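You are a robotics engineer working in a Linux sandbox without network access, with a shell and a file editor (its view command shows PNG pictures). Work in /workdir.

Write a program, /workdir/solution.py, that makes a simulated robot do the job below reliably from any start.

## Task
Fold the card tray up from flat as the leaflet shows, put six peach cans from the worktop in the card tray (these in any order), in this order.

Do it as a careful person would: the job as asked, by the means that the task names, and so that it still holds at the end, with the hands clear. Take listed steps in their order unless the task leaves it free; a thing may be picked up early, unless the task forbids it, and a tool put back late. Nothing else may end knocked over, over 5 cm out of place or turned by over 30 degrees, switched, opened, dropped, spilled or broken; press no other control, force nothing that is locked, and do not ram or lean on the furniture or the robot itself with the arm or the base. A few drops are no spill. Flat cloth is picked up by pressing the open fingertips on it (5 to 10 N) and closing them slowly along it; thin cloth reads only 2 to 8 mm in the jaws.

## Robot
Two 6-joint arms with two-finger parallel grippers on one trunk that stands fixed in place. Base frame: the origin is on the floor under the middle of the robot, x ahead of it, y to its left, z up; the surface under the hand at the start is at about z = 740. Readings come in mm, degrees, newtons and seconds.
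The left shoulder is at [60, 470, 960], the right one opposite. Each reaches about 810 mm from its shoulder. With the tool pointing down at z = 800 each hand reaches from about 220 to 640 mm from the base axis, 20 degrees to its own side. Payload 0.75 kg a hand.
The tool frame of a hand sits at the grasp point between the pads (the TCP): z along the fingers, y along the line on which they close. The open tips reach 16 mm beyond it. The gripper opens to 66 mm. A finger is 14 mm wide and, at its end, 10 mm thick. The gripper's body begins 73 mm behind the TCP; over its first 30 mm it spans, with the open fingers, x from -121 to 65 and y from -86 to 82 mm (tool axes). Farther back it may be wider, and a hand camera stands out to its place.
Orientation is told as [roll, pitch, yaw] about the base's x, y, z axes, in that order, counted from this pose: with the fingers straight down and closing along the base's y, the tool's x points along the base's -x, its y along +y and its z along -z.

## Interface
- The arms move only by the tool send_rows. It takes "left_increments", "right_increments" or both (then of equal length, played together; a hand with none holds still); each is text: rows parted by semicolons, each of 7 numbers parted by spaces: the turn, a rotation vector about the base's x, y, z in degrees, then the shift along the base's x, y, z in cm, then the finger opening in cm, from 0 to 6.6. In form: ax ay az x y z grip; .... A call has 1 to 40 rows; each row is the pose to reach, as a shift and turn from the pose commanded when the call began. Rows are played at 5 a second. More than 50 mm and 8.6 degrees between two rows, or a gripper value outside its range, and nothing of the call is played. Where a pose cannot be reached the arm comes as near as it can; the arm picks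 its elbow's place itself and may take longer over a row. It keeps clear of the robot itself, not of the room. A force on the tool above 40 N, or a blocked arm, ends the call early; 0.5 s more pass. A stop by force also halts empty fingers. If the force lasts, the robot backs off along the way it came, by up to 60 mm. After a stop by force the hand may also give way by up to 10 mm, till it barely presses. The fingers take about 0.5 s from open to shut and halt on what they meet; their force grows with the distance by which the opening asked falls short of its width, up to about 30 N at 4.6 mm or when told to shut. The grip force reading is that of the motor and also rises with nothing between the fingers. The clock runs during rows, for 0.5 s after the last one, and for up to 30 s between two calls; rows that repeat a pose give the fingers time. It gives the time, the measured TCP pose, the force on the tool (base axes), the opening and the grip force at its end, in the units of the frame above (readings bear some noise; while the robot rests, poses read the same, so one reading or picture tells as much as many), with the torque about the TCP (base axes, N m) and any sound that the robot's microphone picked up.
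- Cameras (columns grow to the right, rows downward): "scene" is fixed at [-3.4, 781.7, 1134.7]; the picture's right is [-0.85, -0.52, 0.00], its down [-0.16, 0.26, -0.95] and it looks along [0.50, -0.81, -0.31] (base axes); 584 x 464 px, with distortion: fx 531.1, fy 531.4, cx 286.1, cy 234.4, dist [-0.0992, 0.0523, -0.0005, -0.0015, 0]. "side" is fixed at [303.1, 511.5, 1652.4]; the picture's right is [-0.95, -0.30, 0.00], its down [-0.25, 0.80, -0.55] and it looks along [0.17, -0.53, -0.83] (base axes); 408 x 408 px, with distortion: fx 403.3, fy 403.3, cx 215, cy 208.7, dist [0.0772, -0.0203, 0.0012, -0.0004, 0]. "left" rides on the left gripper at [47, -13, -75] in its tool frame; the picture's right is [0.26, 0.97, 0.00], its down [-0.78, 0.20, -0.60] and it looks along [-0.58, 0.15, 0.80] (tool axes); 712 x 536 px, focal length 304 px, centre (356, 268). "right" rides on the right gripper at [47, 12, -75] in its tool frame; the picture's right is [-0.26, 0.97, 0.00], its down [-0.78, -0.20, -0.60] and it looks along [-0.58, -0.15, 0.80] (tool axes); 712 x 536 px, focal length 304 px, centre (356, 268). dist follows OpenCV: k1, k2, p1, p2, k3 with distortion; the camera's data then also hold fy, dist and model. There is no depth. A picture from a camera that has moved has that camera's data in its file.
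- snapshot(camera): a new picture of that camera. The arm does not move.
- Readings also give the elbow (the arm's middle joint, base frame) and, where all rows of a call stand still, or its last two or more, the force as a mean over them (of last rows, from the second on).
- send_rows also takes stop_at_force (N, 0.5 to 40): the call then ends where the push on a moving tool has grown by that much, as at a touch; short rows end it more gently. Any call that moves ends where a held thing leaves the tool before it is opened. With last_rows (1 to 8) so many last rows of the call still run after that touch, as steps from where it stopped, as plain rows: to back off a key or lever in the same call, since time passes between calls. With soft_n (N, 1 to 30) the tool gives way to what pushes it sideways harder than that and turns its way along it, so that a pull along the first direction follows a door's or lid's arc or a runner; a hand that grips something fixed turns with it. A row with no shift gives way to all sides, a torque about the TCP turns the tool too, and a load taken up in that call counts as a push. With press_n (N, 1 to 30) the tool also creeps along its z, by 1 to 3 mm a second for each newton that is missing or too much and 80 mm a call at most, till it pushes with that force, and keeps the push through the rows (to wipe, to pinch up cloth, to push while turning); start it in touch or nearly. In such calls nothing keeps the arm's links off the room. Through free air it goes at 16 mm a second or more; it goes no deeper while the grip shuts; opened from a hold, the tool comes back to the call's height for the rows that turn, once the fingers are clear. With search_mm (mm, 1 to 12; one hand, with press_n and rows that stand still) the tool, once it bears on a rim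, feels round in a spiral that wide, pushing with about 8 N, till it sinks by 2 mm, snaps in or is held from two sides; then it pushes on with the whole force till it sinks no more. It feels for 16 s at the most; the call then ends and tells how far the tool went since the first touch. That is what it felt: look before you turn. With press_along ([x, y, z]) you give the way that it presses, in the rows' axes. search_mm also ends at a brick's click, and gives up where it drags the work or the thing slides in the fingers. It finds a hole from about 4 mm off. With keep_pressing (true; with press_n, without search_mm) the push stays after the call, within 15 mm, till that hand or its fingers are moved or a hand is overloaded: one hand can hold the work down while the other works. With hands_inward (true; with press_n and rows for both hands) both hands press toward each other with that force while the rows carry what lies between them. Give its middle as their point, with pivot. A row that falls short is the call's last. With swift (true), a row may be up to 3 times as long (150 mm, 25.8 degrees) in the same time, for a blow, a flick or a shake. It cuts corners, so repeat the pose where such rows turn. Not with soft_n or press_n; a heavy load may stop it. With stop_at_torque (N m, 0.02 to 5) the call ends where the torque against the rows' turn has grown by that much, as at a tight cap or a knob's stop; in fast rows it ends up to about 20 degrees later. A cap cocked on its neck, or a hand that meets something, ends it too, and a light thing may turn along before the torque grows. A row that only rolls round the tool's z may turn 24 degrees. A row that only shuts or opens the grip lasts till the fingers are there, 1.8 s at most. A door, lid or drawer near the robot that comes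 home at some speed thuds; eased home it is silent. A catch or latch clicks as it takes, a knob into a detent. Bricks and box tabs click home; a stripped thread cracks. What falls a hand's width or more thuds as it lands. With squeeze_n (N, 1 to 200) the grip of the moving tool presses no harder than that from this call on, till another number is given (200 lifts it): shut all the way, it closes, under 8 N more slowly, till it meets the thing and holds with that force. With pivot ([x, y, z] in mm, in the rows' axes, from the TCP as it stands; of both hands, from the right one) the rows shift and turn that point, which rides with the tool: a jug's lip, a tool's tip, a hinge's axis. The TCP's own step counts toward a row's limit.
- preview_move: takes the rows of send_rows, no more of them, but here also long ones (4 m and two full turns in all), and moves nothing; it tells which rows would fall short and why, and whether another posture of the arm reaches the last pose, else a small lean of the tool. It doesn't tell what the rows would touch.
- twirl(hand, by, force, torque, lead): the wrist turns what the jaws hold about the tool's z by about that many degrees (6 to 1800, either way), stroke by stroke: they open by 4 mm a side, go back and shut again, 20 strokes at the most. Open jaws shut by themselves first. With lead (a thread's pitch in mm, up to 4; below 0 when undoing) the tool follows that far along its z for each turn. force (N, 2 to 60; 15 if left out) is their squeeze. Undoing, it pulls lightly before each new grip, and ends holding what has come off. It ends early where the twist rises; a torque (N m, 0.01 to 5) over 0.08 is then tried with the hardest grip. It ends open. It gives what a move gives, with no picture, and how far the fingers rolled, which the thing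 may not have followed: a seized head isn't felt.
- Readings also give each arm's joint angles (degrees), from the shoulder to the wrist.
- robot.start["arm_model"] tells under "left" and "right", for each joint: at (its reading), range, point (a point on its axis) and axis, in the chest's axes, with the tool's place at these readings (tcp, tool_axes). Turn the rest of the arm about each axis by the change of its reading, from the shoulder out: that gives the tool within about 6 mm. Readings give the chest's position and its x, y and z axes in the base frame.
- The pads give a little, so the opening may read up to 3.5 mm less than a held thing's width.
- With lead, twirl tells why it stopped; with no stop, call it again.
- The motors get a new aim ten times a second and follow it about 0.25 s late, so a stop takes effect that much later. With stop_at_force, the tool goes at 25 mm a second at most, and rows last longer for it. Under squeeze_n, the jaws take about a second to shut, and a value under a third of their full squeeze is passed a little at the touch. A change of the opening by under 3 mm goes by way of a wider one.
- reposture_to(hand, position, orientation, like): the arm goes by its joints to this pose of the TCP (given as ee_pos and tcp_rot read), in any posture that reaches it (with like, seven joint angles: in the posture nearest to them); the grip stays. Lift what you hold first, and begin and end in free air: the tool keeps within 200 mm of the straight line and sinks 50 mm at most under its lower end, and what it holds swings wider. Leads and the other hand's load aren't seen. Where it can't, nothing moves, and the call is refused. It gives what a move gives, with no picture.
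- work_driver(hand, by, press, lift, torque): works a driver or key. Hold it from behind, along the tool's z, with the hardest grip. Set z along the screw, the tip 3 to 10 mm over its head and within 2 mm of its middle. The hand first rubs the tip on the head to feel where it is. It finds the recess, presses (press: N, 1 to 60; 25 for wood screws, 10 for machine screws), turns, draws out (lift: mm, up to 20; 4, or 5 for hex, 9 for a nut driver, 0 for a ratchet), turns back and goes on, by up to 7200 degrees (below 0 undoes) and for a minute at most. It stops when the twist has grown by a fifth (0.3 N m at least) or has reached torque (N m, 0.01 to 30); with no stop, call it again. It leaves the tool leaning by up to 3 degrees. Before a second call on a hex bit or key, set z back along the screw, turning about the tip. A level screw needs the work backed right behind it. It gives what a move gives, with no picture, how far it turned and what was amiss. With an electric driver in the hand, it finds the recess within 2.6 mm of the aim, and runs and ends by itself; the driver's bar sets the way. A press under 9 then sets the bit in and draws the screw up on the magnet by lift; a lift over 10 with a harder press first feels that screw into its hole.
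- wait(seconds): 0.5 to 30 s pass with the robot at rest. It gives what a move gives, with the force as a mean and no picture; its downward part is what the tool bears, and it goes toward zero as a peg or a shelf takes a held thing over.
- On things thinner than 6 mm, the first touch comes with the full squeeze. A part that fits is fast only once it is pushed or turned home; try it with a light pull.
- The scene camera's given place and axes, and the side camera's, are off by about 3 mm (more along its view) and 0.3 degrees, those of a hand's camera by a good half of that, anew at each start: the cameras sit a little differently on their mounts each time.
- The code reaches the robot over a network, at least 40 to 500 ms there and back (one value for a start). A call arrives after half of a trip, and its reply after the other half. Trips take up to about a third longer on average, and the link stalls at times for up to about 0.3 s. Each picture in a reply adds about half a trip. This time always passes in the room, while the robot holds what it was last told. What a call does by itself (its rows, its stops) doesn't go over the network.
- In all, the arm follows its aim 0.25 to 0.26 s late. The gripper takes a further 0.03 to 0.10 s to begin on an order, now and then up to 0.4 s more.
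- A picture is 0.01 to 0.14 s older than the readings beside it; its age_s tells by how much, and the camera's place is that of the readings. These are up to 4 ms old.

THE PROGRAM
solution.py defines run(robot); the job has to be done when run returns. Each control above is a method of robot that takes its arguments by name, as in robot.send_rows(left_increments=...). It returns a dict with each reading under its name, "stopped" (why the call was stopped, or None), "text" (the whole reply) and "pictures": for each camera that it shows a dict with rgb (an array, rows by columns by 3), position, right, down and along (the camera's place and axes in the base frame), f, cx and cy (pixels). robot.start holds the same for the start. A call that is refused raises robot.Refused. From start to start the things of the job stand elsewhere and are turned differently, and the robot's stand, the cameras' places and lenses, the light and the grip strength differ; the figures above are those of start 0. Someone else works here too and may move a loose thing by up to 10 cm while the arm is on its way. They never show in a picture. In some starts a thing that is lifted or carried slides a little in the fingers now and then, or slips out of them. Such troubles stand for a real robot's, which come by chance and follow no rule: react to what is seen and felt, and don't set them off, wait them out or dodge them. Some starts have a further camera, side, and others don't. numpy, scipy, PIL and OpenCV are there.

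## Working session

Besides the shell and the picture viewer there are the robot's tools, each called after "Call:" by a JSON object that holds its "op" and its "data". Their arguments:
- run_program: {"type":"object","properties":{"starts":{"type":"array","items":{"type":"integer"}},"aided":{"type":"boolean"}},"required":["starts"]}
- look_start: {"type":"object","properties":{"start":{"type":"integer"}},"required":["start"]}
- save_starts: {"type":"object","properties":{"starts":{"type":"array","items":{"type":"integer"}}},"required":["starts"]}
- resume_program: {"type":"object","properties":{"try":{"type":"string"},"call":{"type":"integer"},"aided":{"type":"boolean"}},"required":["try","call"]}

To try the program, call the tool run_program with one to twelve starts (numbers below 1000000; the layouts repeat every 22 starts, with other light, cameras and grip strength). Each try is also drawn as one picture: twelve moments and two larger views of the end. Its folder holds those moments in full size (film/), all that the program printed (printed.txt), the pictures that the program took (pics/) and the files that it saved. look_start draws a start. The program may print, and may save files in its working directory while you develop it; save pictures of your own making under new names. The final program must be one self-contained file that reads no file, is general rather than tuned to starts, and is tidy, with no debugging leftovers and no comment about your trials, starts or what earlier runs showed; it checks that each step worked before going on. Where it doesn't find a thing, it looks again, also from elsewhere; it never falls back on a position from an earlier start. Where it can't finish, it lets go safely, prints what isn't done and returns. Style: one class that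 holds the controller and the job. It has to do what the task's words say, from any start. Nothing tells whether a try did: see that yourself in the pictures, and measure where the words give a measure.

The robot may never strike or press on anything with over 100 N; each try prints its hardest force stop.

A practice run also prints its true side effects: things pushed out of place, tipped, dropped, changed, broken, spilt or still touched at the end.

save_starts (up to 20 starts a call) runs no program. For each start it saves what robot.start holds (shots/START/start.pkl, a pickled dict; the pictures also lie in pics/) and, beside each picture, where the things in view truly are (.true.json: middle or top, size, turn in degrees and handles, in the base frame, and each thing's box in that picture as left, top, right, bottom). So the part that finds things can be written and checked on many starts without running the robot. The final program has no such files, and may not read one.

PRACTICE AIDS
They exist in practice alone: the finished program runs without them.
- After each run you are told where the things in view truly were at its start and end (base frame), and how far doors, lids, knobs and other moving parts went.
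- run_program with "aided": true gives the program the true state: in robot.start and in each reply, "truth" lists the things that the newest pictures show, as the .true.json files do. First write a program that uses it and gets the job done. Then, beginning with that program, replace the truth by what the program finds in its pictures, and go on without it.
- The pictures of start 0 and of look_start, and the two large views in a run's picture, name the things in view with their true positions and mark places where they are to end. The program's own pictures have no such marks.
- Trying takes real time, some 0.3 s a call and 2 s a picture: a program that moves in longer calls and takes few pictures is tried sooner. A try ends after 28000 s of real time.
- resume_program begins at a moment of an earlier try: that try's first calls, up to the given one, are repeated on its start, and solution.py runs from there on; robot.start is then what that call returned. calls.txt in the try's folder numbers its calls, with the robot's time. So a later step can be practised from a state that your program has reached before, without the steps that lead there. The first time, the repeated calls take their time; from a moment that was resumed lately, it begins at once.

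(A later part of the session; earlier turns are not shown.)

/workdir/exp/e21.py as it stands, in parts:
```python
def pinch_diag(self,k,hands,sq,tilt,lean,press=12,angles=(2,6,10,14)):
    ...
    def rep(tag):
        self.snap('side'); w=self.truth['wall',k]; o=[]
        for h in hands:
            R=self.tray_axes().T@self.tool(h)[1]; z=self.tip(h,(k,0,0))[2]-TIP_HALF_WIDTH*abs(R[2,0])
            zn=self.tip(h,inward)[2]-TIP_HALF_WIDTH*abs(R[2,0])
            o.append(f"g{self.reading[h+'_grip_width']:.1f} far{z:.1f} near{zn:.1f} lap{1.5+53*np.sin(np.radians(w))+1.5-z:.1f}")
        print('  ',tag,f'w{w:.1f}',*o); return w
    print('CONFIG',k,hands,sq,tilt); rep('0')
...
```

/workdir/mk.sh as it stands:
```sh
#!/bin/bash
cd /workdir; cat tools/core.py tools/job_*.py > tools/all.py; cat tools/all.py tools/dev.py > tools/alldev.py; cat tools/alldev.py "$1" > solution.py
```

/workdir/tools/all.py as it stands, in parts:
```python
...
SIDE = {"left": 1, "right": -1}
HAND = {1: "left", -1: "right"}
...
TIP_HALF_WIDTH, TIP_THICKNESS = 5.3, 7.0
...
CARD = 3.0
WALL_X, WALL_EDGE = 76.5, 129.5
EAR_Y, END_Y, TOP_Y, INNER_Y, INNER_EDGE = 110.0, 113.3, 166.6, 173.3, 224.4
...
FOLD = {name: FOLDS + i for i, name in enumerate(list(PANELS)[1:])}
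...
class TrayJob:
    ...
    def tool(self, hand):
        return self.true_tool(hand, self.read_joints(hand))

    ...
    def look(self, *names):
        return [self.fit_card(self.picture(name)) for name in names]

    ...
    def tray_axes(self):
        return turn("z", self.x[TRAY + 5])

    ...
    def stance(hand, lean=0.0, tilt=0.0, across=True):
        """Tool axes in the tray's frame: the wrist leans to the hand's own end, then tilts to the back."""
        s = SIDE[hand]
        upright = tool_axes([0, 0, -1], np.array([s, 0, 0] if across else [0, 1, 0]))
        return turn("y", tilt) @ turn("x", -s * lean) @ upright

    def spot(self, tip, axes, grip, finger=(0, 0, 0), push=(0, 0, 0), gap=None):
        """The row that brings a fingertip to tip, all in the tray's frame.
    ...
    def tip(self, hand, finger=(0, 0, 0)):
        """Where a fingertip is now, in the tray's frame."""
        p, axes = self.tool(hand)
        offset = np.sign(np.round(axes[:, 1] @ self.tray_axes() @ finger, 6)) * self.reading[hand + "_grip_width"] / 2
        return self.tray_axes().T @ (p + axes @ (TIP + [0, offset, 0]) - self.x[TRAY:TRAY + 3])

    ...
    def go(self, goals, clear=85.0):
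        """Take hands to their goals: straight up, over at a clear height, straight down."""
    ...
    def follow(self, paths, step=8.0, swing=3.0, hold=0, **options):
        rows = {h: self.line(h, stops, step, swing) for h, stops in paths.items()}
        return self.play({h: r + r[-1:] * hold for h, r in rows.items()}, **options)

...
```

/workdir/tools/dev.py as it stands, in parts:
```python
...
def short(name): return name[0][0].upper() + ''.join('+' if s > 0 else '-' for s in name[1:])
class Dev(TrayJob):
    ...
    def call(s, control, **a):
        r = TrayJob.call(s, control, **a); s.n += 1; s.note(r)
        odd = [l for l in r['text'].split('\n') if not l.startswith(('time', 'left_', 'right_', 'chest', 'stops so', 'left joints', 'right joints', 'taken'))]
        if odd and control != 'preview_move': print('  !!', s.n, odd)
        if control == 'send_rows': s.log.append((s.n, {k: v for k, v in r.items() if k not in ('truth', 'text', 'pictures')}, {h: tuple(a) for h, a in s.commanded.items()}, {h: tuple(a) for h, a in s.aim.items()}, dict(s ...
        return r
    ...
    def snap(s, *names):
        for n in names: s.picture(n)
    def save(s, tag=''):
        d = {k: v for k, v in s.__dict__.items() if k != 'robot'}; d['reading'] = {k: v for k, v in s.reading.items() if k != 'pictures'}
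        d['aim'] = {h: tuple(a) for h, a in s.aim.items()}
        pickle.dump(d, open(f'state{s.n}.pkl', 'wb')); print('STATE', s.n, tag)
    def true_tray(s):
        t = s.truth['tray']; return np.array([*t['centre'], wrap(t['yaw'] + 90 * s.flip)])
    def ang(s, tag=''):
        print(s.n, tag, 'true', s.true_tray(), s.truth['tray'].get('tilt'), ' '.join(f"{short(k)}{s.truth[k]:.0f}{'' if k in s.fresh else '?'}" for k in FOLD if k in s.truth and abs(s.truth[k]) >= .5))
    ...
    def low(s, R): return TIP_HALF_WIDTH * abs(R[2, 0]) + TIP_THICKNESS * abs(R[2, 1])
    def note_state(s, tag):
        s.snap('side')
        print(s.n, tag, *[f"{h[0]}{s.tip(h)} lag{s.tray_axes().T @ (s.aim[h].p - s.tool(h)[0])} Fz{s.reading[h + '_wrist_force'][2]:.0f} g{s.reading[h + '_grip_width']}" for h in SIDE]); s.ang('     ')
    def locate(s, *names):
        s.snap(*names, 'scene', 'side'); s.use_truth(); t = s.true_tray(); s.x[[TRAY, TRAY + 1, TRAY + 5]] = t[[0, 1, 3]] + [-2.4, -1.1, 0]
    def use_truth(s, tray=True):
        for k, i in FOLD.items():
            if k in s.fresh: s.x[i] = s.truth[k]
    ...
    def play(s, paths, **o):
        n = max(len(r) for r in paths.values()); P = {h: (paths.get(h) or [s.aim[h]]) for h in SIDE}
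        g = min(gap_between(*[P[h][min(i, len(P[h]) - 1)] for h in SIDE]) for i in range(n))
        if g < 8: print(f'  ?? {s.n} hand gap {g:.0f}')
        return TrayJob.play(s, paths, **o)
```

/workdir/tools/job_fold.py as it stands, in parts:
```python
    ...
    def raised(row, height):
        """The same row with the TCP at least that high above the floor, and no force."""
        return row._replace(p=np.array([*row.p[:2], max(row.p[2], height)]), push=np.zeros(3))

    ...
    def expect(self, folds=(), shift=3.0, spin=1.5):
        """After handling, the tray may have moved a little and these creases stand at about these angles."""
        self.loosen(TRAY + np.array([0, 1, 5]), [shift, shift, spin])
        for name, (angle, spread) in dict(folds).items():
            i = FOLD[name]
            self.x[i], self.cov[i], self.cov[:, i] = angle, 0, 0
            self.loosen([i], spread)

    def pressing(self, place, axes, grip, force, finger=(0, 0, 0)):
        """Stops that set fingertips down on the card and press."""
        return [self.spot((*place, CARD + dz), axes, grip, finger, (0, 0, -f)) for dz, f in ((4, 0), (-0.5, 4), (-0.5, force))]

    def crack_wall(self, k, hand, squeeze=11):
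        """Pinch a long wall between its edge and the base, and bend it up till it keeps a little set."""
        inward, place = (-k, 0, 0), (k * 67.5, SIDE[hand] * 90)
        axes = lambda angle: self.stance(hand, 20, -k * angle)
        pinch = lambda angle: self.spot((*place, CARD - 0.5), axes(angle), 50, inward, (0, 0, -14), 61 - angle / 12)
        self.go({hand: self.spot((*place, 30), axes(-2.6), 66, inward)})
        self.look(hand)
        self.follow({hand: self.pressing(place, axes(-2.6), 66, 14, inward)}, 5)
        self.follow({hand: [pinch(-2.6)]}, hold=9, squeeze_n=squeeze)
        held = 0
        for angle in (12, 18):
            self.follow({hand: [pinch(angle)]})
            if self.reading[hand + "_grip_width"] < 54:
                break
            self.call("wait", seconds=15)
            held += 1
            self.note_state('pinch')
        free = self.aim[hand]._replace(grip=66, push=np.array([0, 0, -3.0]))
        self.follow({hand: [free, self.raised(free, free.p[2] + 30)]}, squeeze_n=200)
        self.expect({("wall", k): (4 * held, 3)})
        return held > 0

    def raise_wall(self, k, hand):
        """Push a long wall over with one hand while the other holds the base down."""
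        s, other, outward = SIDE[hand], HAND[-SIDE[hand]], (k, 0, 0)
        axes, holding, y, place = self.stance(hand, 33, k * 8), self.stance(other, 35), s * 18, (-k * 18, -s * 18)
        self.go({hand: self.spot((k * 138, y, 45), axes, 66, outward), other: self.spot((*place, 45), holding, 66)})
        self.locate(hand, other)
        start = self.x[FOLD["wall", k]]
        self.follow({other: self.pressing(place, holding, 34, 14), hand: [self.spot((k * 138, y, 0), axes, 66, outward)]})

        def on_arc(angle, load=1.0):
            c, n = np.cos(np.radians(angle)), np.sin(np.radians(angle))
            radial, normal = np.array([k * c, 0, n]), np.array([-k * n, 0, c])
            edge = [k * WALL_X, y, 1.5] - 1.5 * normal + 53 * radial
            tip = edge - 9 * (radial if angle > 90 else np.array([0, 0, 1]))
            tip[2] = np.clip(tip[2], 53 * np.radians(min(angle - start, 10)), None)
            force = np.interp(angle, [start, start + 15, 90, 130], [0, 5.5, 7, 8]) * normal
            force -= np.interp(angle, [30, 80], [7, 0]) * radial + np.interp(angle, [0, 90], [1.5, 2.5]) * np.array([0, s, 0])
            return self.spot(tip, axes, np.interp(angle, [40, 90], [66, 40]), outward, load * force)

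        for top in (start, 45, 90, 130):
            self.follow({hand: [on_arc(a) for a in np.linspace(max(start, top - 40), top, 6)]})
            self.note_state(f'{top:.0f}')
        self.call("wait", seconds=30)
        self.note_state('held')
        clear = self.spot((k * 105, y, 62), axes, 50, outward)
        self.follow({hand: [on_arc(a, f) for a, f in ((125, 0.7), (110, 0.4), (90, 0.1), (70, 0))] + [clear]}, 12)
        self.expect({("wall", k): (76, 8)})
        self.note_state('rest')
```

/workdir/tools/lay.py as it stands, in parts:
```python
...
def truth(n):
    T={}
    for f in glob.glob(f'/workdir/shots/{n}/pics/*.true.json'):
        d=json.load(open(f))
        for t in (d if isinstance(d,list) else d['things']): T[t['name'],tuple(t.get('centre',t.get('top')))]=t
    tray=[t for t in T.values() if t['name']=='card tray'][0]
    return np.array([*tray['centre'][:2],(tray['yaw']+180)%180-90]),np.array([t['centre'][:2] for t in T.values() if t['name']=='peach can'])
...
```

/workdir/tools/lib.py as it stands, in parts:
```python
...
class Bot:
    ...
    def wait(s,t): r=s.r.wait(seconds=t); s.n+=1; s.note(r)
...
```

View /workdir/v/a.png

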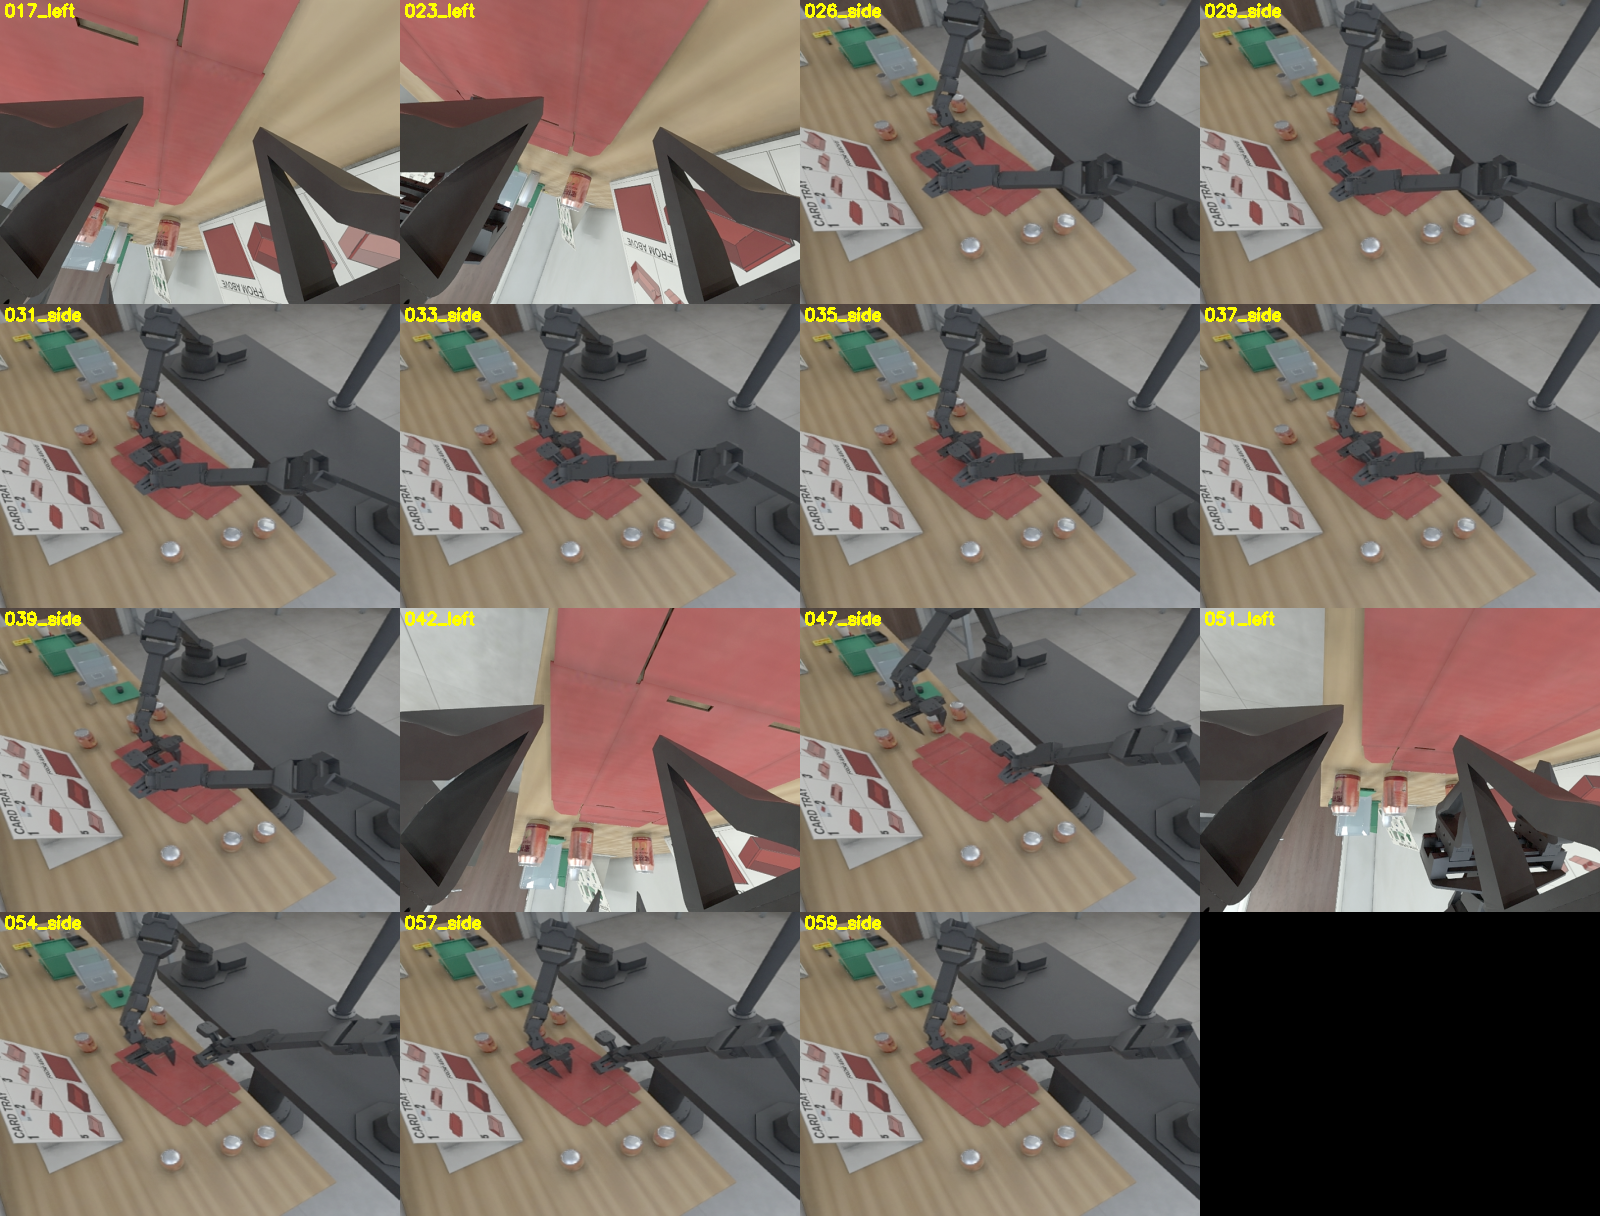

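```bash
cd /workdir && ls runs/027_start9 runs/027_start9/film | head -40 | tr '\n' ' '; tail -5 runs/027_start9/calls.txt | cut -c1-600; python3 - <<'E'
import cv2,glob,numpy as np
fs=sorted(glob.glob('runs/027_start9/film/*'))[-2:]; print(fs)
ims=[cv2.imread(f) for f in fs]; print([i.shape for i in ims])
cv2.imwrite('v/a.png',np.hstack([cv2.resize(i,(800,int(800*i.shape[0]/i.shape[1]))) for i in ims]))
E
```

```text
runs/027_start9: calls.txt film film.png pics printed.txt snap017_left.pkl snap023_left.pkl snap024_right.pkl snap025_scene.pkl snap026_side.pkl snap029_side.pkl snap031_side.pkl snap033_side.pkl snap035_side.pkl snap037_side.pkl snap039_side.pkl snap042_left.pkl snap047_side.pkl snap051_left.pkl snap052_right.pkl snap053_scene.pkl snap054_side.pkl snap057_side.pkl snap059_side.pkl solution.py state39.pkl  runs/027_start9/film: 00_19s.png 01_28s.png 02_33s.png 03_40s.png 04_46s.png 05_81s.png 06_87s.png 07_93s.png 08_113s.png 09_120s.png 10_126s.png 56 124.0 s send_rows
57 124.1 s snapshot
58 126.0 s send_rows
59 126.0 s snapshot
60 127.0 s send_rows
['runs/027_start9/film/10_126s.png', 'runs/027_start9/film/11_127s.png']
[(400, 640, 3), (400, 640, 3)]
```

View /workdir/v/a.png

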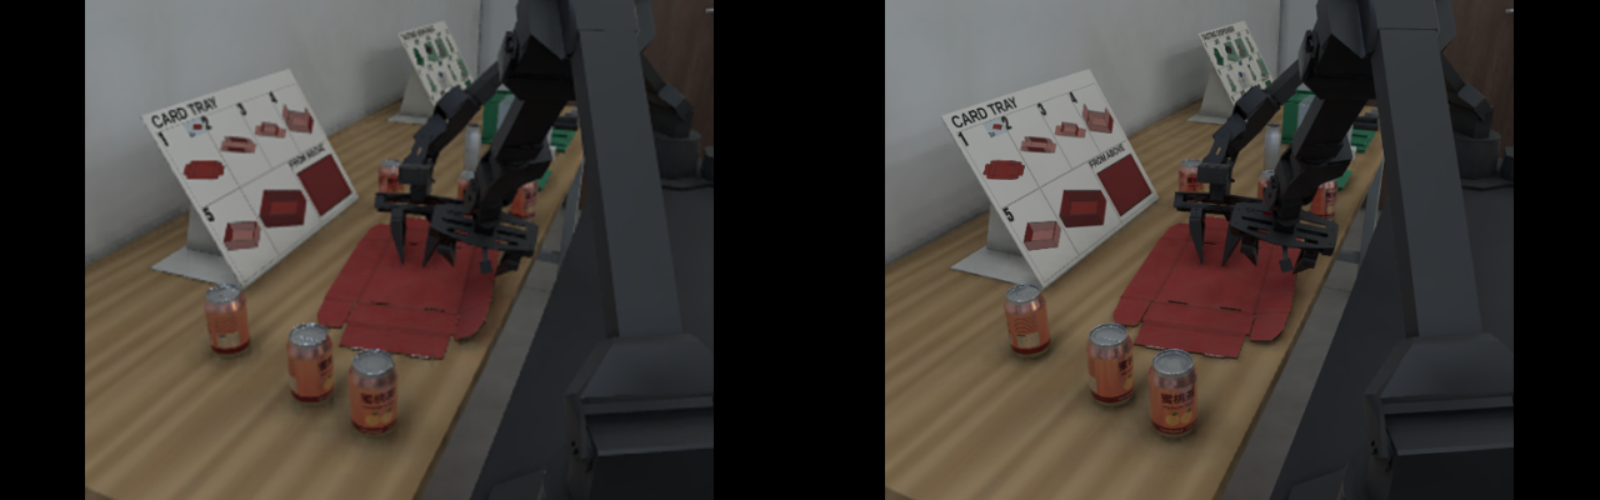

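```bash
cd /workdir && python3 - <<'E'
s=open('exp/e21.py').read()
s=s[:s.index('def run')].replace("print('  ',tag,f'w{w:.1f}',*o)","print('  ',tag,f'w{w:.1f}',*o,self.reading[hands[0]+'_wrist_force'],self.true_tray()[:2])")
s+='''
def feel(self,k,h,lean):
    inward=(-k,0,0); place=(k*67.5,SIDE[h]*90)
    for tilt,finger,z in ((7,(k,0,0),0),(-2,inward,3)):
        axes=self.stance(h,lean,k*tilt); pl=(place[0]+(66*k if z==0 else 0)+5*k*(z==0),place[1]); o=[]
        self.go({h:self.spot((*pl,15),axes,66,finger)},clear=30)
        for f in (5,14):
            self.follow({h:[self.spot((*pl,z-.5),axes,66,finger,(0,0,-f))]},5,hold=1)
            R=self.tray_axes().T@self.tool(h)[1]; o.append(round(self.tip(h,finger)[2]-TIP_HALF_WIDTH*abs(R[2,0])-(TIP_THICKNESS*abs(R[2,1]) if z==0 else 0),2))
        print('feel',tilt,o)
def run(robot):
    b=Dev(robot,'/workdir/runs/010_start9/state14.pkl'); self=b
    self.go({'right':self.spot((0,-170,120),self.stance('right',20),66)})
    feel(b,1,'left',20)
    for tilt in (1.8,2.6,3.2): pinch_diag(b,1,['left'],11,tilt,20,press=14,angles=(-1,2,6,9))
'''
open('exp/e23.py','w').write(s)
E
./mk.sh exp/e23.py
```

```text
(no output)
```

Call:
{"op": "resume_program", "data": {"try": "010_start9", "call": 14, "aided": true}}

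```text
start 9: the program ran to its end; ended at 92 s after 58 calls; force stops 0; side effects: none; picture: runs/028_start9/film.png
truly, at the start (base frame, mm): card tray middle [405.0, -49.0, 741.0], turned -80.0 degrees; peach can middle [563.0, 243.0, 785.0], turned -9.0 degrees; card tray inside top [409.0, -48.0, 743.0], turned -80.0 degrees; peach can middle [401.0, -318.0, 785.0], turned -46.0 degrees; peach can middle [326.0, 300.0, 785.0], turned -140.0 degrees; peach can middle [573.0, -323.0, 785.0], turned -133.0 degrees; peach can middle [415.0, 282.0, 785.0], turned -85.0 degrees; peach can middle [303.0, -346.0, 785.0], turned -117.0 degrees; card tray right front ear middle [330.0, -209.0, 741.0], turned to 0.0 degrees (shut 90.0, open 0.0); card tray right outer wall middle [430.0, -187.0, 741.0], turned to 0.0 degrees (shut 90.0, open 0.0); card tray right wall top middle [435.0, -216.0, 741.0], turned to 0.0 degrees (shut 90.0, open 0.0); card tray right inner wall middle [440.0, -245.0, 741.0], turned to 0.0 degrees (shut 90.0, open 0.0); card tray front wall middle [304.0, -67.0, 741.0], turned to 0.0 degrees (shut 90.0, open 0.0); card tray right back ear middle [531.0, -173.0, 741.0], turned to 0.0 degrees (shut 90.0, open 0.0); card tray left wall top middle [375.0, 118.0, 741.0], turned to 0.0 degrees (shut 90.0, open 0.0); card tray left inner wall middle [370.0, 147.0, 741.0], turned to 0.0 degrees (shut 90.0, open 0.0)
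truly, at the end (base frame, mm): card tray middle [405.0, -53.0, 741.0], turned -77.0 degrees; peach can middle [563.0, 243.0, 785.0], turned -9.0 degrees; card tray inside top [409.0, -52.0, 743.0], turned -77.0 degrees; peach can middle [401.0, -318.0, 785.0], turned -46.0 degrees; peach can middle [326.0, 300.0, 785.0], turned -140.0 degrees; peach can middle [573.0, -323.0, 785.0], turned -133.0 degrees; peach can middle [415.0, 282.0, 785.0], turned -85.0 degrees; peach can middle [303.0, -346.0, 785.0], turned -117.0 degrees; card tray left back ear middle [473.0, 111.0, 742.0], turned to 0.1 degrees (shut 90.0, open 0.0); card tray back wall middle [506.0, -30.0, 742.0], turned to 0.0 degrees (shut 90.0, open 0.0); card tray left outer wall middle [374.0, 84.0, 742.0], turned to 0.1 degrees (shut 90.0, open 0.0); card tray left wall top middle [368.0, 113.0, 742.0], turned to -0.0 degrees (shut 90.0, open 0.0); card tray right wall top middle [443.0, -218.0, 742.0], turned to 0.0 degrees (shut 90.0, open 0.0); card tray right inner wall middle [450.0, -247.0, 742.0], turned to -0.0 degrees (shut 90.0, open 0.0); card tray right outer wall middle [437.0, -189.0, 742.0], turned to 0.1 degrees (shut 90.0, open 0.0); card tray left inner wall middle [361.0, 141.0, 742.0], turned to -0.0 degrees (shut 90.0, open 0.0)
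truly, parts that move: card tray right front ear turns from 90 (shut) to 0 (open) degrees: 0 at the start, 0 to 0 on the way, 0 at the end; card tray right outer wall turns from 90 (shut) to 0 (open) degrees: 0 at the start, 0 to 0.2 on the way, 0.1 at the end; card tray right wall top turns from 90 (shut) to 0 (open) degrees: 0 at the start, 0 to 0 on the way, 0 at the end; card tray right inner wall turns from 90 (shut) to 0 (open) degrees: 0 at the start, 0 to 0 on the way, -0 at the end; card tray front wall turns from 90 (shut) to 0 (open) degrees: 0 at the start, 0 to 0 on the way, 0 at the end; card tray right back ear turns from 90 (shut) to 0 (open) degrees: 0 at the start, 0 to 0 on the way, 0 at the end; card tray left wall top turns from 90 (shut) to 0 (open) degrees: 0 at the start, 0 to 0 on the way, -0 at the end; card tray left inner wall turns from 90 (shut) to 0 (open) degrees: 0 at the start, 0 to 0 on the way, -0 at the end
feel 7 [np.float64(-0.67), np.float64(-0.95)]
feel -2 [np.float64(2.58), np.float64(2.22)]
CONFIG 1 ['left'] 11 1.8
   0 w0.0 g60.3 far0.5 near2.7 lap2.5 [-0.5, 2.5, 19.7] [405. -48.]
   -1 w0.6 g60.3 far1.0 near2.7 lap2.6 [6.1, -2.9, 22.0] [405. -48.]
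   2 w4.2 g60.2 far4.3 near2.9 lap2.6 [5.4, -1.8, 20.3] [405. -48.]
   6 w8.9 g60.1 far8.4 near2.8 lap2.8 [4.7, -1.3, 22.0] [405. -48.]
   9 w12.3 g59.8 far11.6 near3.2 lap2.7 [6.4, -1.9, 20.8] [405. -48.]
   5s w12.6 g59.7 far12.1 near3.3 lap2.4 [2.7, 0.5, 20.2] [405. -48.]
38    rest true [404. -49. 741.  11.] 0 
CONFIG 1 ['left'] 11 2.6
   0 w0.0 g59.9 far0.6 near3.0 lap2.4 [4.3, -1.2, 20.3] [406. -48.]
   -1 w1.4 g59.4 far1.8 near2.8 lap2.5 [8.9, -3.6, 19.1] [406. -49.]
   2 w4.4 g59.6 far4.4 near2.8 lap2.6 [10.6, -6.4, 18.6] [407. -49.]
   6 w9.0 g59.5 far8.9 near3.3 lap2.4 [9.6, -4.7, 18.6] [407. -49.]
   9 w12.8 g59.0 far12.2 near3.3 lap2.5 [9.5, -5.2, 19.1] [407. -49.]
   5s w12.8 g59.1 far12.3 near3.3 lap2.5 [9.4, -3.6, 18.7] [407. -49.]
55    rest true [405. -50. 741.  12.] 0 
CONFIG 1 ['left'] 11 3.2
   0 w0.0 g57.1 far0.5 near2.9 lap2.5 [6.7, -1.9, 18.7] [408. -50.]
   -1 w1.5 g56.9 far2.3 near3.2 lap2.1 [8.4, -3.5, 20.3] [409. -51.]
   2 w4.5 g56.8 far4.5 near2.8 lap2.7 [9.6, -5.1, 18.0] [409. -51.]
   6 w8.7 g56.7 far8.5 near3.1 lap2.5 [9.6, -4.0, 19.2] [409. -51.]
   9 w12.2 g56.3 far11.8 near3.5 lap2.4 [10.4, -5.5, 19.7] [409. -51.]
   5s w12.6 g56.3 far12.2 near3.5 lap2.4 [9.6, -3.3, 20.8] [409. -51.]
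72    rest true [405. -53. 741.  13.] 0
```

```bash
cd /workdir
python3 - <<'E'
s=open('tools/job_fold.py').read()
a=s.index('    def crack_wall'); b=s.index('    def raise_wall')
s=s[:a]+'''    def crack_wall(self, k):
        """Pinch a long wall between its edge and the base with both hands, and bend it up so that it keeps some set."""
        inward, start = (-k, 0, 0), max(self.x[FOLD["wall", k]], 0)
        place = {h: (k * 67.5, s * 92) for h, s in SIDE.items()}
        axes = lambda h, angle: self.stance(h, 20, -k * angle)
        pinch = lambda h, angle: self.spot((*place[h], CARD - 0.5), axes(h, angle), 50, inward, (0, 0, -13), 60 - angle / 12)
        self.go({h: self.spot((*place[h], 35), axes(h, -2.2), 66, inward) for h in SIDE})
        self.look(*SIDE)
        self.follow({h: self.pressing(place[h], axes(h, -2.2), 66, 13, inward) for h in SIDE}, 5)
        self.follow({h: [pinch(h, -2.2)] for h in SIDE}, hold=9, squeeze_n=9)
        rest = start
        for angle in (13, 20):
            self.follow({h: [pinch(h, angle)] for h in SIDE}, swing=2)
            self.note_state('pinch')
            if max(self.reading[h + "_grip_width"] for h in SIDE) < 52:
                break
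            self.call("wait", seconds=10)
            rest = 0.75 * (start + 1.2 * angle + 2) - 9
        free = {h: self.aim[h]._replace(grip=66, push=np.array([0, 0, -3.0])) for h in SIDE}
        self.follow({h: [row, self.raised(row, row.p[2] + 30)] for h, row in free.items()}, squeeze_n=200)
        self.expect({("wall", k): (rest, 3)})
        self.note_state(f'rest {rest:.0f}')

'''+s[b:]
a=s.index('        def on_arc(angle, load=1.0):'); b=s.index('        self.call("wait", seconds=30)')
s=s[:a]+'''        def on_arc(angle, load=1.0):
            c, n = np.cos(np.radians(angle)), np.sin(np.radians(angle))
            radial, normal = np.array([k * c, 0, n]), np.array([-k * n, 0, c])
            tip = [k * WALL_X, y, 1.5] - 1.5 * normal + 53 * radial - 11 * (radial if angle > 90 else np.array([0, 0, 1]))
            force = np.interp(angle, [start, start + 15, 90, 130], [0, 5.5, 7, 8]) * normal
            force -= np.interp(angle, [30, 80], [5, 0]) * radial + np.interp(angle, [0, 90], [1.0, 2.0]) * np.array([0, s, 0])
            return self.spot(tip, axes, np.interp(angle, [40, 90], [66, 40]), outward, load * force)

        for low, top in ((start, start), (start, 50), (50, 90), (90, 130)):
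            self.follow({hand: [on_arc(a) for a in np.linspace(low, top, 6)]})
            self.note_state(f'{top:.0f}')
'''+s[b:]
s=s.replace("hand: [self.spot((k * 138, y, 0), axes, 66, outward)]})","hand: [self.spot((k * 138, y, 6), axes, 66, outward)]})")
open('tools/job_fold.py','w').write(s)
E
cat > exp/e22.py <<'E'
def run(robot):
    b=Dev(robot,'/workdir/runs/010_start9/state14.pkl'); self=b
    for k in (1,-1):
        for i in range(3):
            b.crack_wall(k); b.use_truth()
            if b.x[FOLD['wall',k]]>14: break
        b.save()
        b.raise_wall(k,'left')
        b.save()
E
./mk.sh exp/e22.py
```

```text
(no output)
```

Call:
{"op": "resume_program", "data": {"try": "010_start9", "call": 14, "aided": true}}

```text
start 9: the program ran to its end; ended at 251 s after 87 calls; force stops 0; side effects: can tray is still touched; picture: runs/029_start9/film.png
truly, at the start (base frame, mm): card tray middle [405.0, -49.0, 741.0], turned -80.0 degrees; peach can middle [563.0, 243.0, 785.0], turned -9.0 degrees; card tray inside top [409.0, -48.0, 743.0], turned -80.0 degrees; peach can middle [401.0, -318.0, 785.0], turned -46.0 degrees; peach can middle [326.0, 300.0, 785.0], turned -140.0 degrees; peach can middle [573.0, -323.0, 785.0], turned -133.0 degrees; peach can middle [415.0, 282.0, 785.0], turned -85.0 degrees; peach can middle [303.0, -346.0, 785.0], turned -117.0 degrees; card tray right front ear middle [330.0, -209.0, 741.0], turned to 0.0 degrees (shut 90.0, open 0.0); card tray right outer wall middle [430.0, -187.0, 741.0], turned to 0.0 degrees (shut 90.0, open 0.0); card tray right wall top middle [435.0, -216.0, 741.0], turned to 0.0 degrees (shut 90.0, open 0.0); card tray right inner wall middle [440.0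, -245.0, 741.0], turned to 0.0 degrees (shut 90.0, open 0.0); card tray front wall middle [304.0, -67.0, 741.0], turned to 0.0 degrees (shut 90.0, open 0.0); card tray right back ear middle [531.0, -173.0, 741.0], turned to 0.0 degrees (shut 90.0, open 0.0); card tray left wall top middle [375.0, 118.0, 741.0], turned to 0.0 degrees (shut 90.0, open 0.0); card tray left inner wall middle [370.0, 147.0, 741.0], turned to 0.0 degrees (shut 90.0, open 0.0)
truly, at the end (base frame, mm): card tray middle [405.0, -48.0, 741.0], turned -79.0 degrees; peach can middle [563.0, 243.0, 785.0], turned -9.0 degrees; card tray inside top [409.0, -48.0, 743.0], turned -79.0 degrees; peach can middle [401.0, -318.0, 785.0], turned -46.0 degrees; peach can middle [326.0, 300.0, 785.0], turned -140.0 degrees; peach can middle [573.0, -323.0, 785.0], turned -133.0 degrees; peach can middle [415.0, 282.0, 785.0], turned -85.0 degrees; peach can middle [303.0, -346.0, 785.0], turned -117.0 degrees; card tray front wall middle [326.0, -64.0, 768.0], turned to 80.8 degrees (shut 90.0, open 0.0); card tray back wall middle [489.0, -32.0, 767.0], turned to 71.0 degrees (shut 90.0, open 0.0); card tray right outer wall middle [432.0, -186.0, 742.0], turned to 0.1 degrees (shut 90.0, open 0.0); card tray left front ear middle [298.0, 78.0, 766.0], turned to -1.1 degrees (shut 90.0, open 0.0); card tray right back ear middle [516.0, -174.0, 765.0], turned to -0.9 degrees (shut 90.0, open 0.0); card tray right wall top middle [438.0, -215.0, 742.0], turned to -0.0 degrees (shut 90.0, open 0.0); card tray right front ear middle [353.0, -205.0, 766.0], turned to -1.1 degrees (shut 90.0, open 0.0); card tray left outer wall middle [379.0, 89.0, 742.0], turned to 0.1 degrees (shut 90.0, open 0.0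)
truly, parts that move: card tray right front ear turns from 90 (shut) to 0 (open) degrees: 0 at the start, -2.8 to 0.1 on the way, -1.1 at the end; card tray right outer wall turns from 90 (shut) to 0 (open) degrees: 0 at the start, 0 to 0.2 on the way, 0.1 at the end; card tray right wall top turns from 90 (shut) to 0 (open) degrees: 0 at the start, 0 to 0 on the way, -0 at the end; card tray right inner wall turns from 90 (shut) to 0 (open) degrees: 0 at the start, 0 to 0 on the way, -0 at the end; card tray front wall turns from 90 (shut) to 0 (open) degrees: 0 at the start, 0 to 135.8 on the way, 80.8 at the end; card tray right back ear turns from 90 (shut) to 0 (open) degrees: 0 at the start, -3.4 to 0 on the way, -0.9 at the end; card tray left wall top turns from 90 (shut) to 0 (open) degrees: 0 at the start, 0 to 0 on the way, -0 at the end; card tray left inner wall turns from 90 (shut) to 0 (open) degrees: 0 at the start, 0 to 0 on the way, -0 at the end
47. 741.  10.] 0 W+135 E++-1 E+--1
55 held l[21.  15.1 44.2] lag[ 9.8  2.9 -2.9] Fz1 g40.5 r[-19.6 -19.4   6.4] lag[ 1.6  1.4 -0.9] Fz21 g34.0
55       true [403. -47. 741.  10.] 0 W+136 E++-3 E+--3
57 rest l[82.  17.9 73.7] lag[-1.6 -0.  -4.3] Fz-2 g50.3 r[-19.5 -19.4   6.4] lag[ 1.5  1.4 -0.9] Fz21 g34.0
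57       true [403. -47. 741.  10.] 0 W+71 E++-1 E+--1
STATE 57 
64 pinch l[-98.2  94.   12.5] lag[ 1.9 -1.8 -0.1] Fz17 g60.5 r[-98.4 -93.3  12.7] lag[ 2.2  1.2 -0.2] Fz19 g60.2
64       true [399. -50. 741.  10.] 0 W+71? W-18 E++-1? E+--1?
67 pinch l[-96.2  93.5  16.1] lag[ 1.2 -1.4  0.4] Fz17 g59.6 r[-96.  -93.4  16.4] lag[1.1 1.4 0.2] Fz18 g59.3
67       true [399. -50. 741.  10.] 0 W+71? W-27 E++-1? E+--1?
70 rest 10 l[-95.2  91.1  47.4] lag[ 0.2  0.9 -0.8] Fz-4 g66.2 r[-94.6 -91.9  49.7] lag[-0.4 -0.  -3.1] Fz-4 g66.0
70       true [402. -50. 741.  10.] 0 W+71? W-11 E++-1? E+--1?
77 pinch l[-99.1  93.5  12.1] lag[ 2.8 -1.4  0.3] Fz18 g57.6 r[-97.4 -93.7  12.1] lag[1.2 1.7 0.4] Fz18 g58.8
77       true [400. -49. 741.  11.] 0 W+71? W-29 E++-1? E+--1?
80 pinch l[-96.7  93.4  16. ] lag[ 1.8 -1.3  0.5] Fz18 g56.1 r[-94.9 -94.   16.1] lag[-0.1  2.   0.4] Fz15 g57.6
80       true [401. -49. 741.  11.] 0 W+71? W-38 E++-1? E+--1?
83 rest 19 l[-93.   91.5  47.2] lag[-1.9  0.5 -0.7] Fz-2 g65.9 r[-93.3 -92.3  49.3] lag[-1.5  0.3 -2.7] Fz-3 g66.1
83       true [404. -49. 741.  11.] 0 W+71? W-18 E++-1? E+--1?
STATE 83 
91 18 l[-92.9  18.   14.9] lag[-1.8  0.1 -1.2] Fz3 g65.9 r[ 17.5 -19.6   6.4] lag[ 0.4  1.6 -0.8] Fz20 g33.7
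91       true [404. -49. 741.  11.] 0 W+71 W-18 E++-1? E+--1
93 50 l[-80.1  17.6  38.1] lag[-1.4  0.3  0.1] Fz-6 g62.5 r[ 17.8 -19.7   6.3] lag[ 0.3  1.6 -0.8] Fz22 g33.7
93       true [405. -49. 741.  11.] 0 W+71 W-48 E++-1? E+--1
95 90 l[-54.4  16.6  52.5] lag[-3.8  1.3 -2.3] Fz1 g41.2 r[ 17.9 -19.6   6.3] lag[ 0.1  1.5 -0.8] Fz21 g33.7
95       true [405. -49. 741.  11.] 0 W+71 W-93 E++-1? E+--1
97 130 l[-28.1  17.7  42.3] lag[-2.7  0.3 -1. ] Fz5 g40.6 r[ 18.  -19.6   6.3] lag[ 0.   1.6 -0.8] Fz21 g33.7
97       true [405. -49. 741.  11.] 0 W+71 W-131 E++-1? E+--1
99 held l[-24.5  17.9  39.4] lag[-6.3  0.1  1.8] Fz6 g40.6 r[ 18.4 -19.6   6.4] lag[-0.4  1.6 -0.9] Fz20 g33.7
99       true [405. -48. 741.  11.] 0 W+71 W-136 E++-1? E-+-3 E+--1 E---3
101 rest l[-80.5  17.8  68.3] lag[0.2 0.2 1. ] Fz-4 g50.4 r[ 18.4 -19.6   6.5] lag[-0.4  1.6 -1. ] Fz22 g33.7
101       true [405. -48. 741.  11.] 0 W+71 W-81 E++-1? E-+-1 E+--1 E---1
STATE 101
```

```bash
cd /workdir && cat > tools/pr.sh <<'E'
#!/bin/bash
# print the latest run's printed.txt, joining the truth line to the state line
f=$(ls -d /workdir/runs/* | tail -1)/printed.txt
python3 - "$f" "${1:-0}" "${2:-999}" <<'P'
import sys,re
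t=open(sys.argv[1]).read(); t=re.sub(r'\n\d+ +true ',' | ',t); t=re.sub(r' +',' ',t).replace('[ ','[')
print('\n'.join(t.split('\n')[int(sys.argv[2]):int(sys.argv[3])]))
P
E
chmod +x tools/pr.sh; tools/pr.sh 0 18
```

```text
21 pinch l[97.4 93.9 12. ] lag[-1.2 -1.9 0.5] Fz18 g61.5 r[97.5 -94.9 12. ] lag[-1.3 2.9 0.5] Fz19 g61.0 | [407. -49. 741. 10.] 0 W+18
24 pinch l[91.6 93.4 13.8] lag[3.2 -1.4 2.7] Fz20 g50.6 r[91. -94.8 13.3] lag[3.7 2.7 3.2] Fz22 g48.8 | [407. -49. 741. 10.] 0 W+6
26 rest 4 l[95.8 91.4 47. ] lag[-0.9 0.7 -0.5] Fz-4 g65.8 r[93.9 -91.1 47.3] lag[1. -0.9 -0.7] Fz-3 g65.6 | [405. -48. 741. 10.] 0 W+6 O+0
33 pinch l[97.1 93.5 11.6] lag[-1. -1.5 0.8] Fz21 g60.6 r[96.2 -93.5 11.3] lag[-0. 1.5 1.1] Fz19 g58.6 | [406. -47. 741. 10.] 0 W+24
36 pinch l[95. 93.2 15.8] lag[-0.1 -1.2 0.8] Fz22 g59.7 r[94.2 -93.6 15.7] lag[0.7 1.6 0.8] Fz20 g57.6 | [406. -47. 741. 10.] 0 W+32
39 rest 15 l[94.5 90.9 47.9] lag[0.4 1.1 -1.3] Fz-3 g66.1 r[94.4 -91. 47.6] lag[0.4 -1. -1. ] Fz-2 g66.0 | [404. -47. 741. 10.] 0 W+14
STATE 39 
47 14 l[93.6 15.5 10.5] lag[2. 2.6 0.1] Fz-2 g66.1 r[-19.1 -19.2 6.7] lag[1.1 1.2 -1.1] Fz23 g34.0 | [404. -47. 741. 10.] 0 W+16
49 50 l[78.8 15.6 37.6] lag[2.8 2.4 0.6] Fz-5 g62.3 r[-19.3 -19.1 6.7] lag[1.3 1.1 -1.1] Fz21 g34.0 | [404. -47. 741. 10.] 0 W+51
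51 90 l[53.1 15.4 48.7] lag[5. 2.6 1.4] Fz-3 g41.2 r[-19.3 -19.1 6.7] lag[1.3 1.1 -1.1] Fz21 g34.0 | [404. -47. 741. 10.] 0 W+97
53 130 l[25.4 15.9 40.7] lag[5.4 2.1 0.6] Fz1 g41.2 r[-19.4 -19.1 6.7] lag[1.5 1.1 -1.1] Fz20 g34.0 | [404. -47. 741. 10.] 0 W+135 E++-1 E+--1
55 held l[21. 15.1 44.2] lag[9.8 2.9 -2.9] Fz1 g40.5 r[-19.6 -19.4 6.4] lag[1.6 1.4 -0.9] Fz21 g34.0 | [403. -47. 741. 10.] 0 W+136 E++-3 E+--3
57 rest l[82. 17.9 73.7] lag[-1.6 -0. -4.3] Fz-2 g50.3 r[-19.5 -19.4 6.4] lag[1.5 1.4 -0.9] Fz21 g34.0 | [403. -47. 741. 10.] 0 W+71 E++-1 E+--1
STATE 57 
64 pinch l[-98.2 94. 12.5] lag[1.9 -1.8 -0.1] Fz17 g60.5 r[-98.4 -93.3 12.7] lag[2.2 1.2 -0.2] Fz19 g60.2 | [399. -50. 741. 10.] 0 W+71? W-18 E++-1? E+--1?
67 pinch l[-96.2 93.5 16.1] lag[1.2 -1.4 0.4] Fz17 g59.6 r[-96. -93.4 16.4] lag[1.1 1.4 0.2] Fz18 g59.3 | [399. -50. 741. 10.] 0 W+71? W-27 E++-1? E+--1?
70 rest 10 l[-95.2 91.1 47.4] lag[0.2 0.9 -0.8] Fz-4 g66.2 r[-94.6 -91.9 49.7] lag[-0.4 -0. -3.1] Fz-4 g66.0 | [402. -50. 741. 10.] 0 W+71? W-11 E++-1? E+--1?
77 pinch l[-99.1 93.5 12.1] lag[2.8 -1.4 0.3] Fz18 g57.6 r[-97.4 -93.7 12.1] lag[1.2 1.7 0.4] Fz18 g58.8 | [400. -49. 741. 11.] 0 W+71? W-29 E++-1? E+--1?
```

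```bash
cd /workdir
cat >> tools/job_fold.py <<'E'

    def turn_ears(self, s):
        """Turn in the two ears of one end while the other hand holds the base down."""
        hand, other = HAND[s], HAND[-s]
        axes, holding, place = self.stance(hand, 15, across=False), self.stance(other, 30), (0, -s * 35)
        self.go({hand: self.spot((0, s * 150, 110), axes, 66), other: self.spot((*place, 75), holding, 50)})
        self.locate(hand, other)
        self.follow({other: self.pressing(place, holding, 50, 12)}, 12)
        for k in (1, -1):
            wall = np.radians(self.x[FOLD["wall", k]])
            radial, inward = np.array([k * np.cos(wall), 0, np.sin(wall)]), np.array([-k * np.sin(wall), 0, np.cos(wall)])

            def on_arc(angle, load=1.0):
                c, n = np.cos(np.radians(angle)), np.sin(np.radians(angle))
                along, normal = c * np.array([0, s, 0]) + n * inward, c * inward - n * np.array([0, s, 0])
                tip = [k * WALL_X, s * EAR_Y, 1.5] + 28 * radial + 45 * along - 12 * normal
                return self.spot(tip, axes, 0, push=load * np.interp(angle, [0, 20, 150], [0, 1.2, 2]) * normal)

            self.go({hand: on_arc(-15)})
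            for low, top in ((0, 90), (90, 145)):
                self.follow({hand: [on_arc(a) for a in np.linspace(low, top, 7)]}, 12)
                self.note_state('ear')
            self.call("wait", seconds=5)
            self.follow({hand: [on_arc(a, 0) for a in np.linspace(135, 70, 5)]}, 15)
            self.expect({("ear", k, s): (85, 10)}, 1, 0.5)
            self.note_state('let go')
E
python3 - <<'E'
s=open('tools/dev.py').read()
a=s.index('    def note_state'); b=s.index('    def locate')
s=s[:a]+'''    def note_state(s, tag):
        s.snap('side'); t = s.true_tray()
        new = ' '.join(f"{short(k)}{s.truth[k]:.0f}" for k in FOLD if k in s.fresh and abs(s.truth[k] - getattr(s, 'shown', {}).get(k, 0)) >= 1.5)
        s.shown = {k: s.truth[k] if k in s.fresh and abs(s.truth[k] - getattr(s, 'shown', {}).get(k, 0)) >= 1.5 else getattr(s, 'shown', {}).get(k, 0) for k in FOLD}
        I = lambda v: ','.join(f'{a:.0f}' for a in v)
        print(s.n, tag, *[f"{h[0]}({I(s.tip(h))}) lag({I(s.tray_axes().T @ (s.aim[h].p - s.tool(h)[0]))}) F{np.linalg.norm(s.reading[h + '_wrist_force']):.0f} g{s.reading[h + '_grip_width']:.0f}" for h in getattr(s, 'moved', SIDE)], '|', I(t[[0, 1, 3]]), f"t{s.truth['tray'].get('tilt')}" * bool(s.truth['tray'].get('tilt')), new)
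'''+s[b:]
s=s.replace("        if g < 8: print","        s.moved = list(paths)\n        if g < 8: print")
open('tools/dev.py','w').write(s)
E
cat > exp/e24.py <<'E'
def run(robot):
    b=Dev(robot,'/workdir/runs/029_start9/state101.pkl'); self=b
    for s in (1,-1):
        b.turn_ears(s); b.save()
    self.go({h:self.spot((0,s*170,130),self.stance(h,10),66) for h,s in SIDE.items()})
    b.locate('left','right'); b.ang(); b.save()
E
./mk.sh exp/e24.py
```

```text
(no output)
```

Call:
{"op": "resume_program", "data": {"try": "029_start9", "call": 101, "aided": true}}

```text
start 9: the program ran to its end; ended at 334 s after 49 calls; force stops 0; side effects: none; picture: runs/030_start9/film.png
truly, at the start (base frame, mm): card tray middle [405.0, -49.0, 741.0], turned -80.0 degrees; peach can middle [563.0, 243.0, 785.0], turned -9.0 degrees; card tray inside top [409.0, -48.0, 743.0], turned -80.0 degrees; peach can middle [401.0, -318.0, 785.0], turned -46.0 degrees; peach can middle [326.0, 300.0, 785.0], turned -140.0 degrees; peach can middle [573.0, -323.0, 785.0], turned -133.0 degrees; peach can middle [415.0, 282.0, 785.0], turned -85.0 degrees; peach can middle [303.0, -346.0, 785.0], turned -117.0 degrees; card tray right front ear middle [330.0, -209.0, 741.0], turned to 0.0 degrees (shut 90.0, open 0.0); card tray right outer wall middle [430.0, -187.0, 741.0], turned to 0.0 degrees (shut 90.0, open 0.0); card tray right wall top middle [435.0, -216.0, 741.0], turned to 0.0 degrees (shut 90.0, open 0.0); card tray right inner wall middle [440.0, -245.0, 741.0], turned to 0.0 degrees (shut 90.0, open 0.0); card tray front wall middle [304.0, -67.0, 741.0], turned to 0.0 degrees (shut 90.0, open 0.0); card tray right back ear middle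 [531.0, -173.0, 741.0], turned to 0.0 degrees (shut 90.0, open 0.0); card tray left wall top middle [375.0, 118.0, 741.0], turned to 0.0 degrees (shut 90.0, open 0.0); card tray left inner wall middle [370.0, 147.0, 741.0], turned to 0.0 degrees (shut 90.0, open 0.0)
truly, at the end (base frame, mm): card tray middle [397.0, -51.0, 741.0], turned -79.0 degrees; peach can middle [563.0, 243.0, 785.0], turned -9.0 degrees; card tray inside top [400.0, -51.0, 743.0], turned -79.0 degrees; peach can middle [401.0, -318.0, 785.0], turned -46.0 degrees; peach can middle [326.0, 300.0, 785.0], turned -140.0 degrees; peach can middle [573.0, -323.0, 785.0], turned -133.0 degrees; peach can middle [415.0, 282.0, 785.0], turned -85.0 degrees; peach can middle [303.0, -346.0, 785.0], turned -117.0 degrees; card tray left back ear middle [423.0, 69.0, 774.0], turned to 85.2 degrees (shut 90.0, open 0.0); card tray left front ear middle [327.0, 50.0, 774.0], turned to 85.6 degrees (shut 90.0, open 0.0); card tray right back ear middle [467.0, -152.0, 774.0], turned to 85.4 degrees (shut 90.0, open 0.0); card tray right front ear middle [370.0, -171.0, 774.0], turned to 85.5 degrees (shut 90.0, open 0.0); card tray left wall top middle [364.0, 115.0, 742.0], turned to -0.0 degrees (shut 90.0, open 0.0); card tray right wall top middle [429.0, -218.0, 742.0], turned to -0.0 degrees (shut 90.0, open 0.0); card tray right inner wall middle [435.0, -247.0, 742.0], turned to -0.0 degrees (shut 90.0, open 0.0); card tray left outer wall middle [369.0, 86.0, 742.0], turned to 0.1 degrees (shut 90.0, open 0.0)
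truly, parts that move: card tray right front ear turns from 90 (shut) to 0 (open) degrees: 0 at the start, -3.1 to 146.9 on the way, 85.5 at the end; card tray right outer wall turns from 90 (shut) to 0 (open) degrees: 0 at the start, 0 to 0.5 on the way, 0.1 at the end; card tray right wall top turns from 90 (shut) to 0 (open) degrees: 0 at the start, 0 to 0 on the way, -0 at the end; card tray right inner wall turns from 90 (shut) to 0 (open) degrees: 0 at the start, 0 to 0 on the way, -0 at the end; card tray front wall turns from 90 (shut) to 0 (open) degrees: 0 at the start, 0 to 136 on the way, 76.4 at the end; card tray right back ear turns from 90 (shut) to 0 (open) degrees: 0 at the start, -3.1 to 146.7 on the way, 85.4 at the end; card tray left wall top turns from 90 (shut) to 0 (open) degrees: 0 at the start, 0 to 0 on the way, -0 at the end; card tray left inner wall turns from 90 (shut) to 0 (open) degrees: 0 at the start, 0 to 0 on the way, -0 at the end
  ?? 101 hand gap -10
110 ear l(38,121,41) lag(-1,1,-3) F7 g0 | 401,-54,11  W+84 W-81 E++90
112 ear l(49,82,40) lag(-3,-2,-3) F9 g0 | 401,-54,11  W+81 E++146
115 let go l(44,137,37) lag(-0,-0,0) F8 g0 | 401,-54,11  W+78 E++85
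118 ear l(-37,121,39) lag(1,2,-1) F7 g0 | 401,-54,11  W-86 E-+90
120 ear l(-49,79,38) lag(3,1,-1) F8 g0 | 401,-54,11  W-82 E-+148
123 let go l(-42,136,38) lag(-1,1,-1) F6 g0 | 401,-54,11  W-77 E-+86
STATE 123 
132 ear r(40,-121,41) lag(-1,-1,-1) F8 g0 | 400,-55,11  W+85 E+-90
134 ear r(49,-81,40) lag(-1,1,-2) F8 g0 | 400,-55,11  W+81 E+-146
137 let go r(44,-136,39) lag(1,-1,-1) F7 g0 | 400,-55,11  W+76 E+-86
140 ear r(-40,-121,40) lag(1,-1,1) F6 g0 | 400,-55,11  W-85 E--90
142 ear r(-49,-81,36) lag(1,1,2) F4 g0 | 400,-54,11  W-81 E--146
145 let go r(-44,-137,40) lag(-1,0,-1) F6 g0 | 400,-54,11  W-76 E--86
STATE 145 
150  true [397. -51. 741.  11.] 0 W+76? W-76? E++85 E-+86 E+-85 E--86
STATE 150
```

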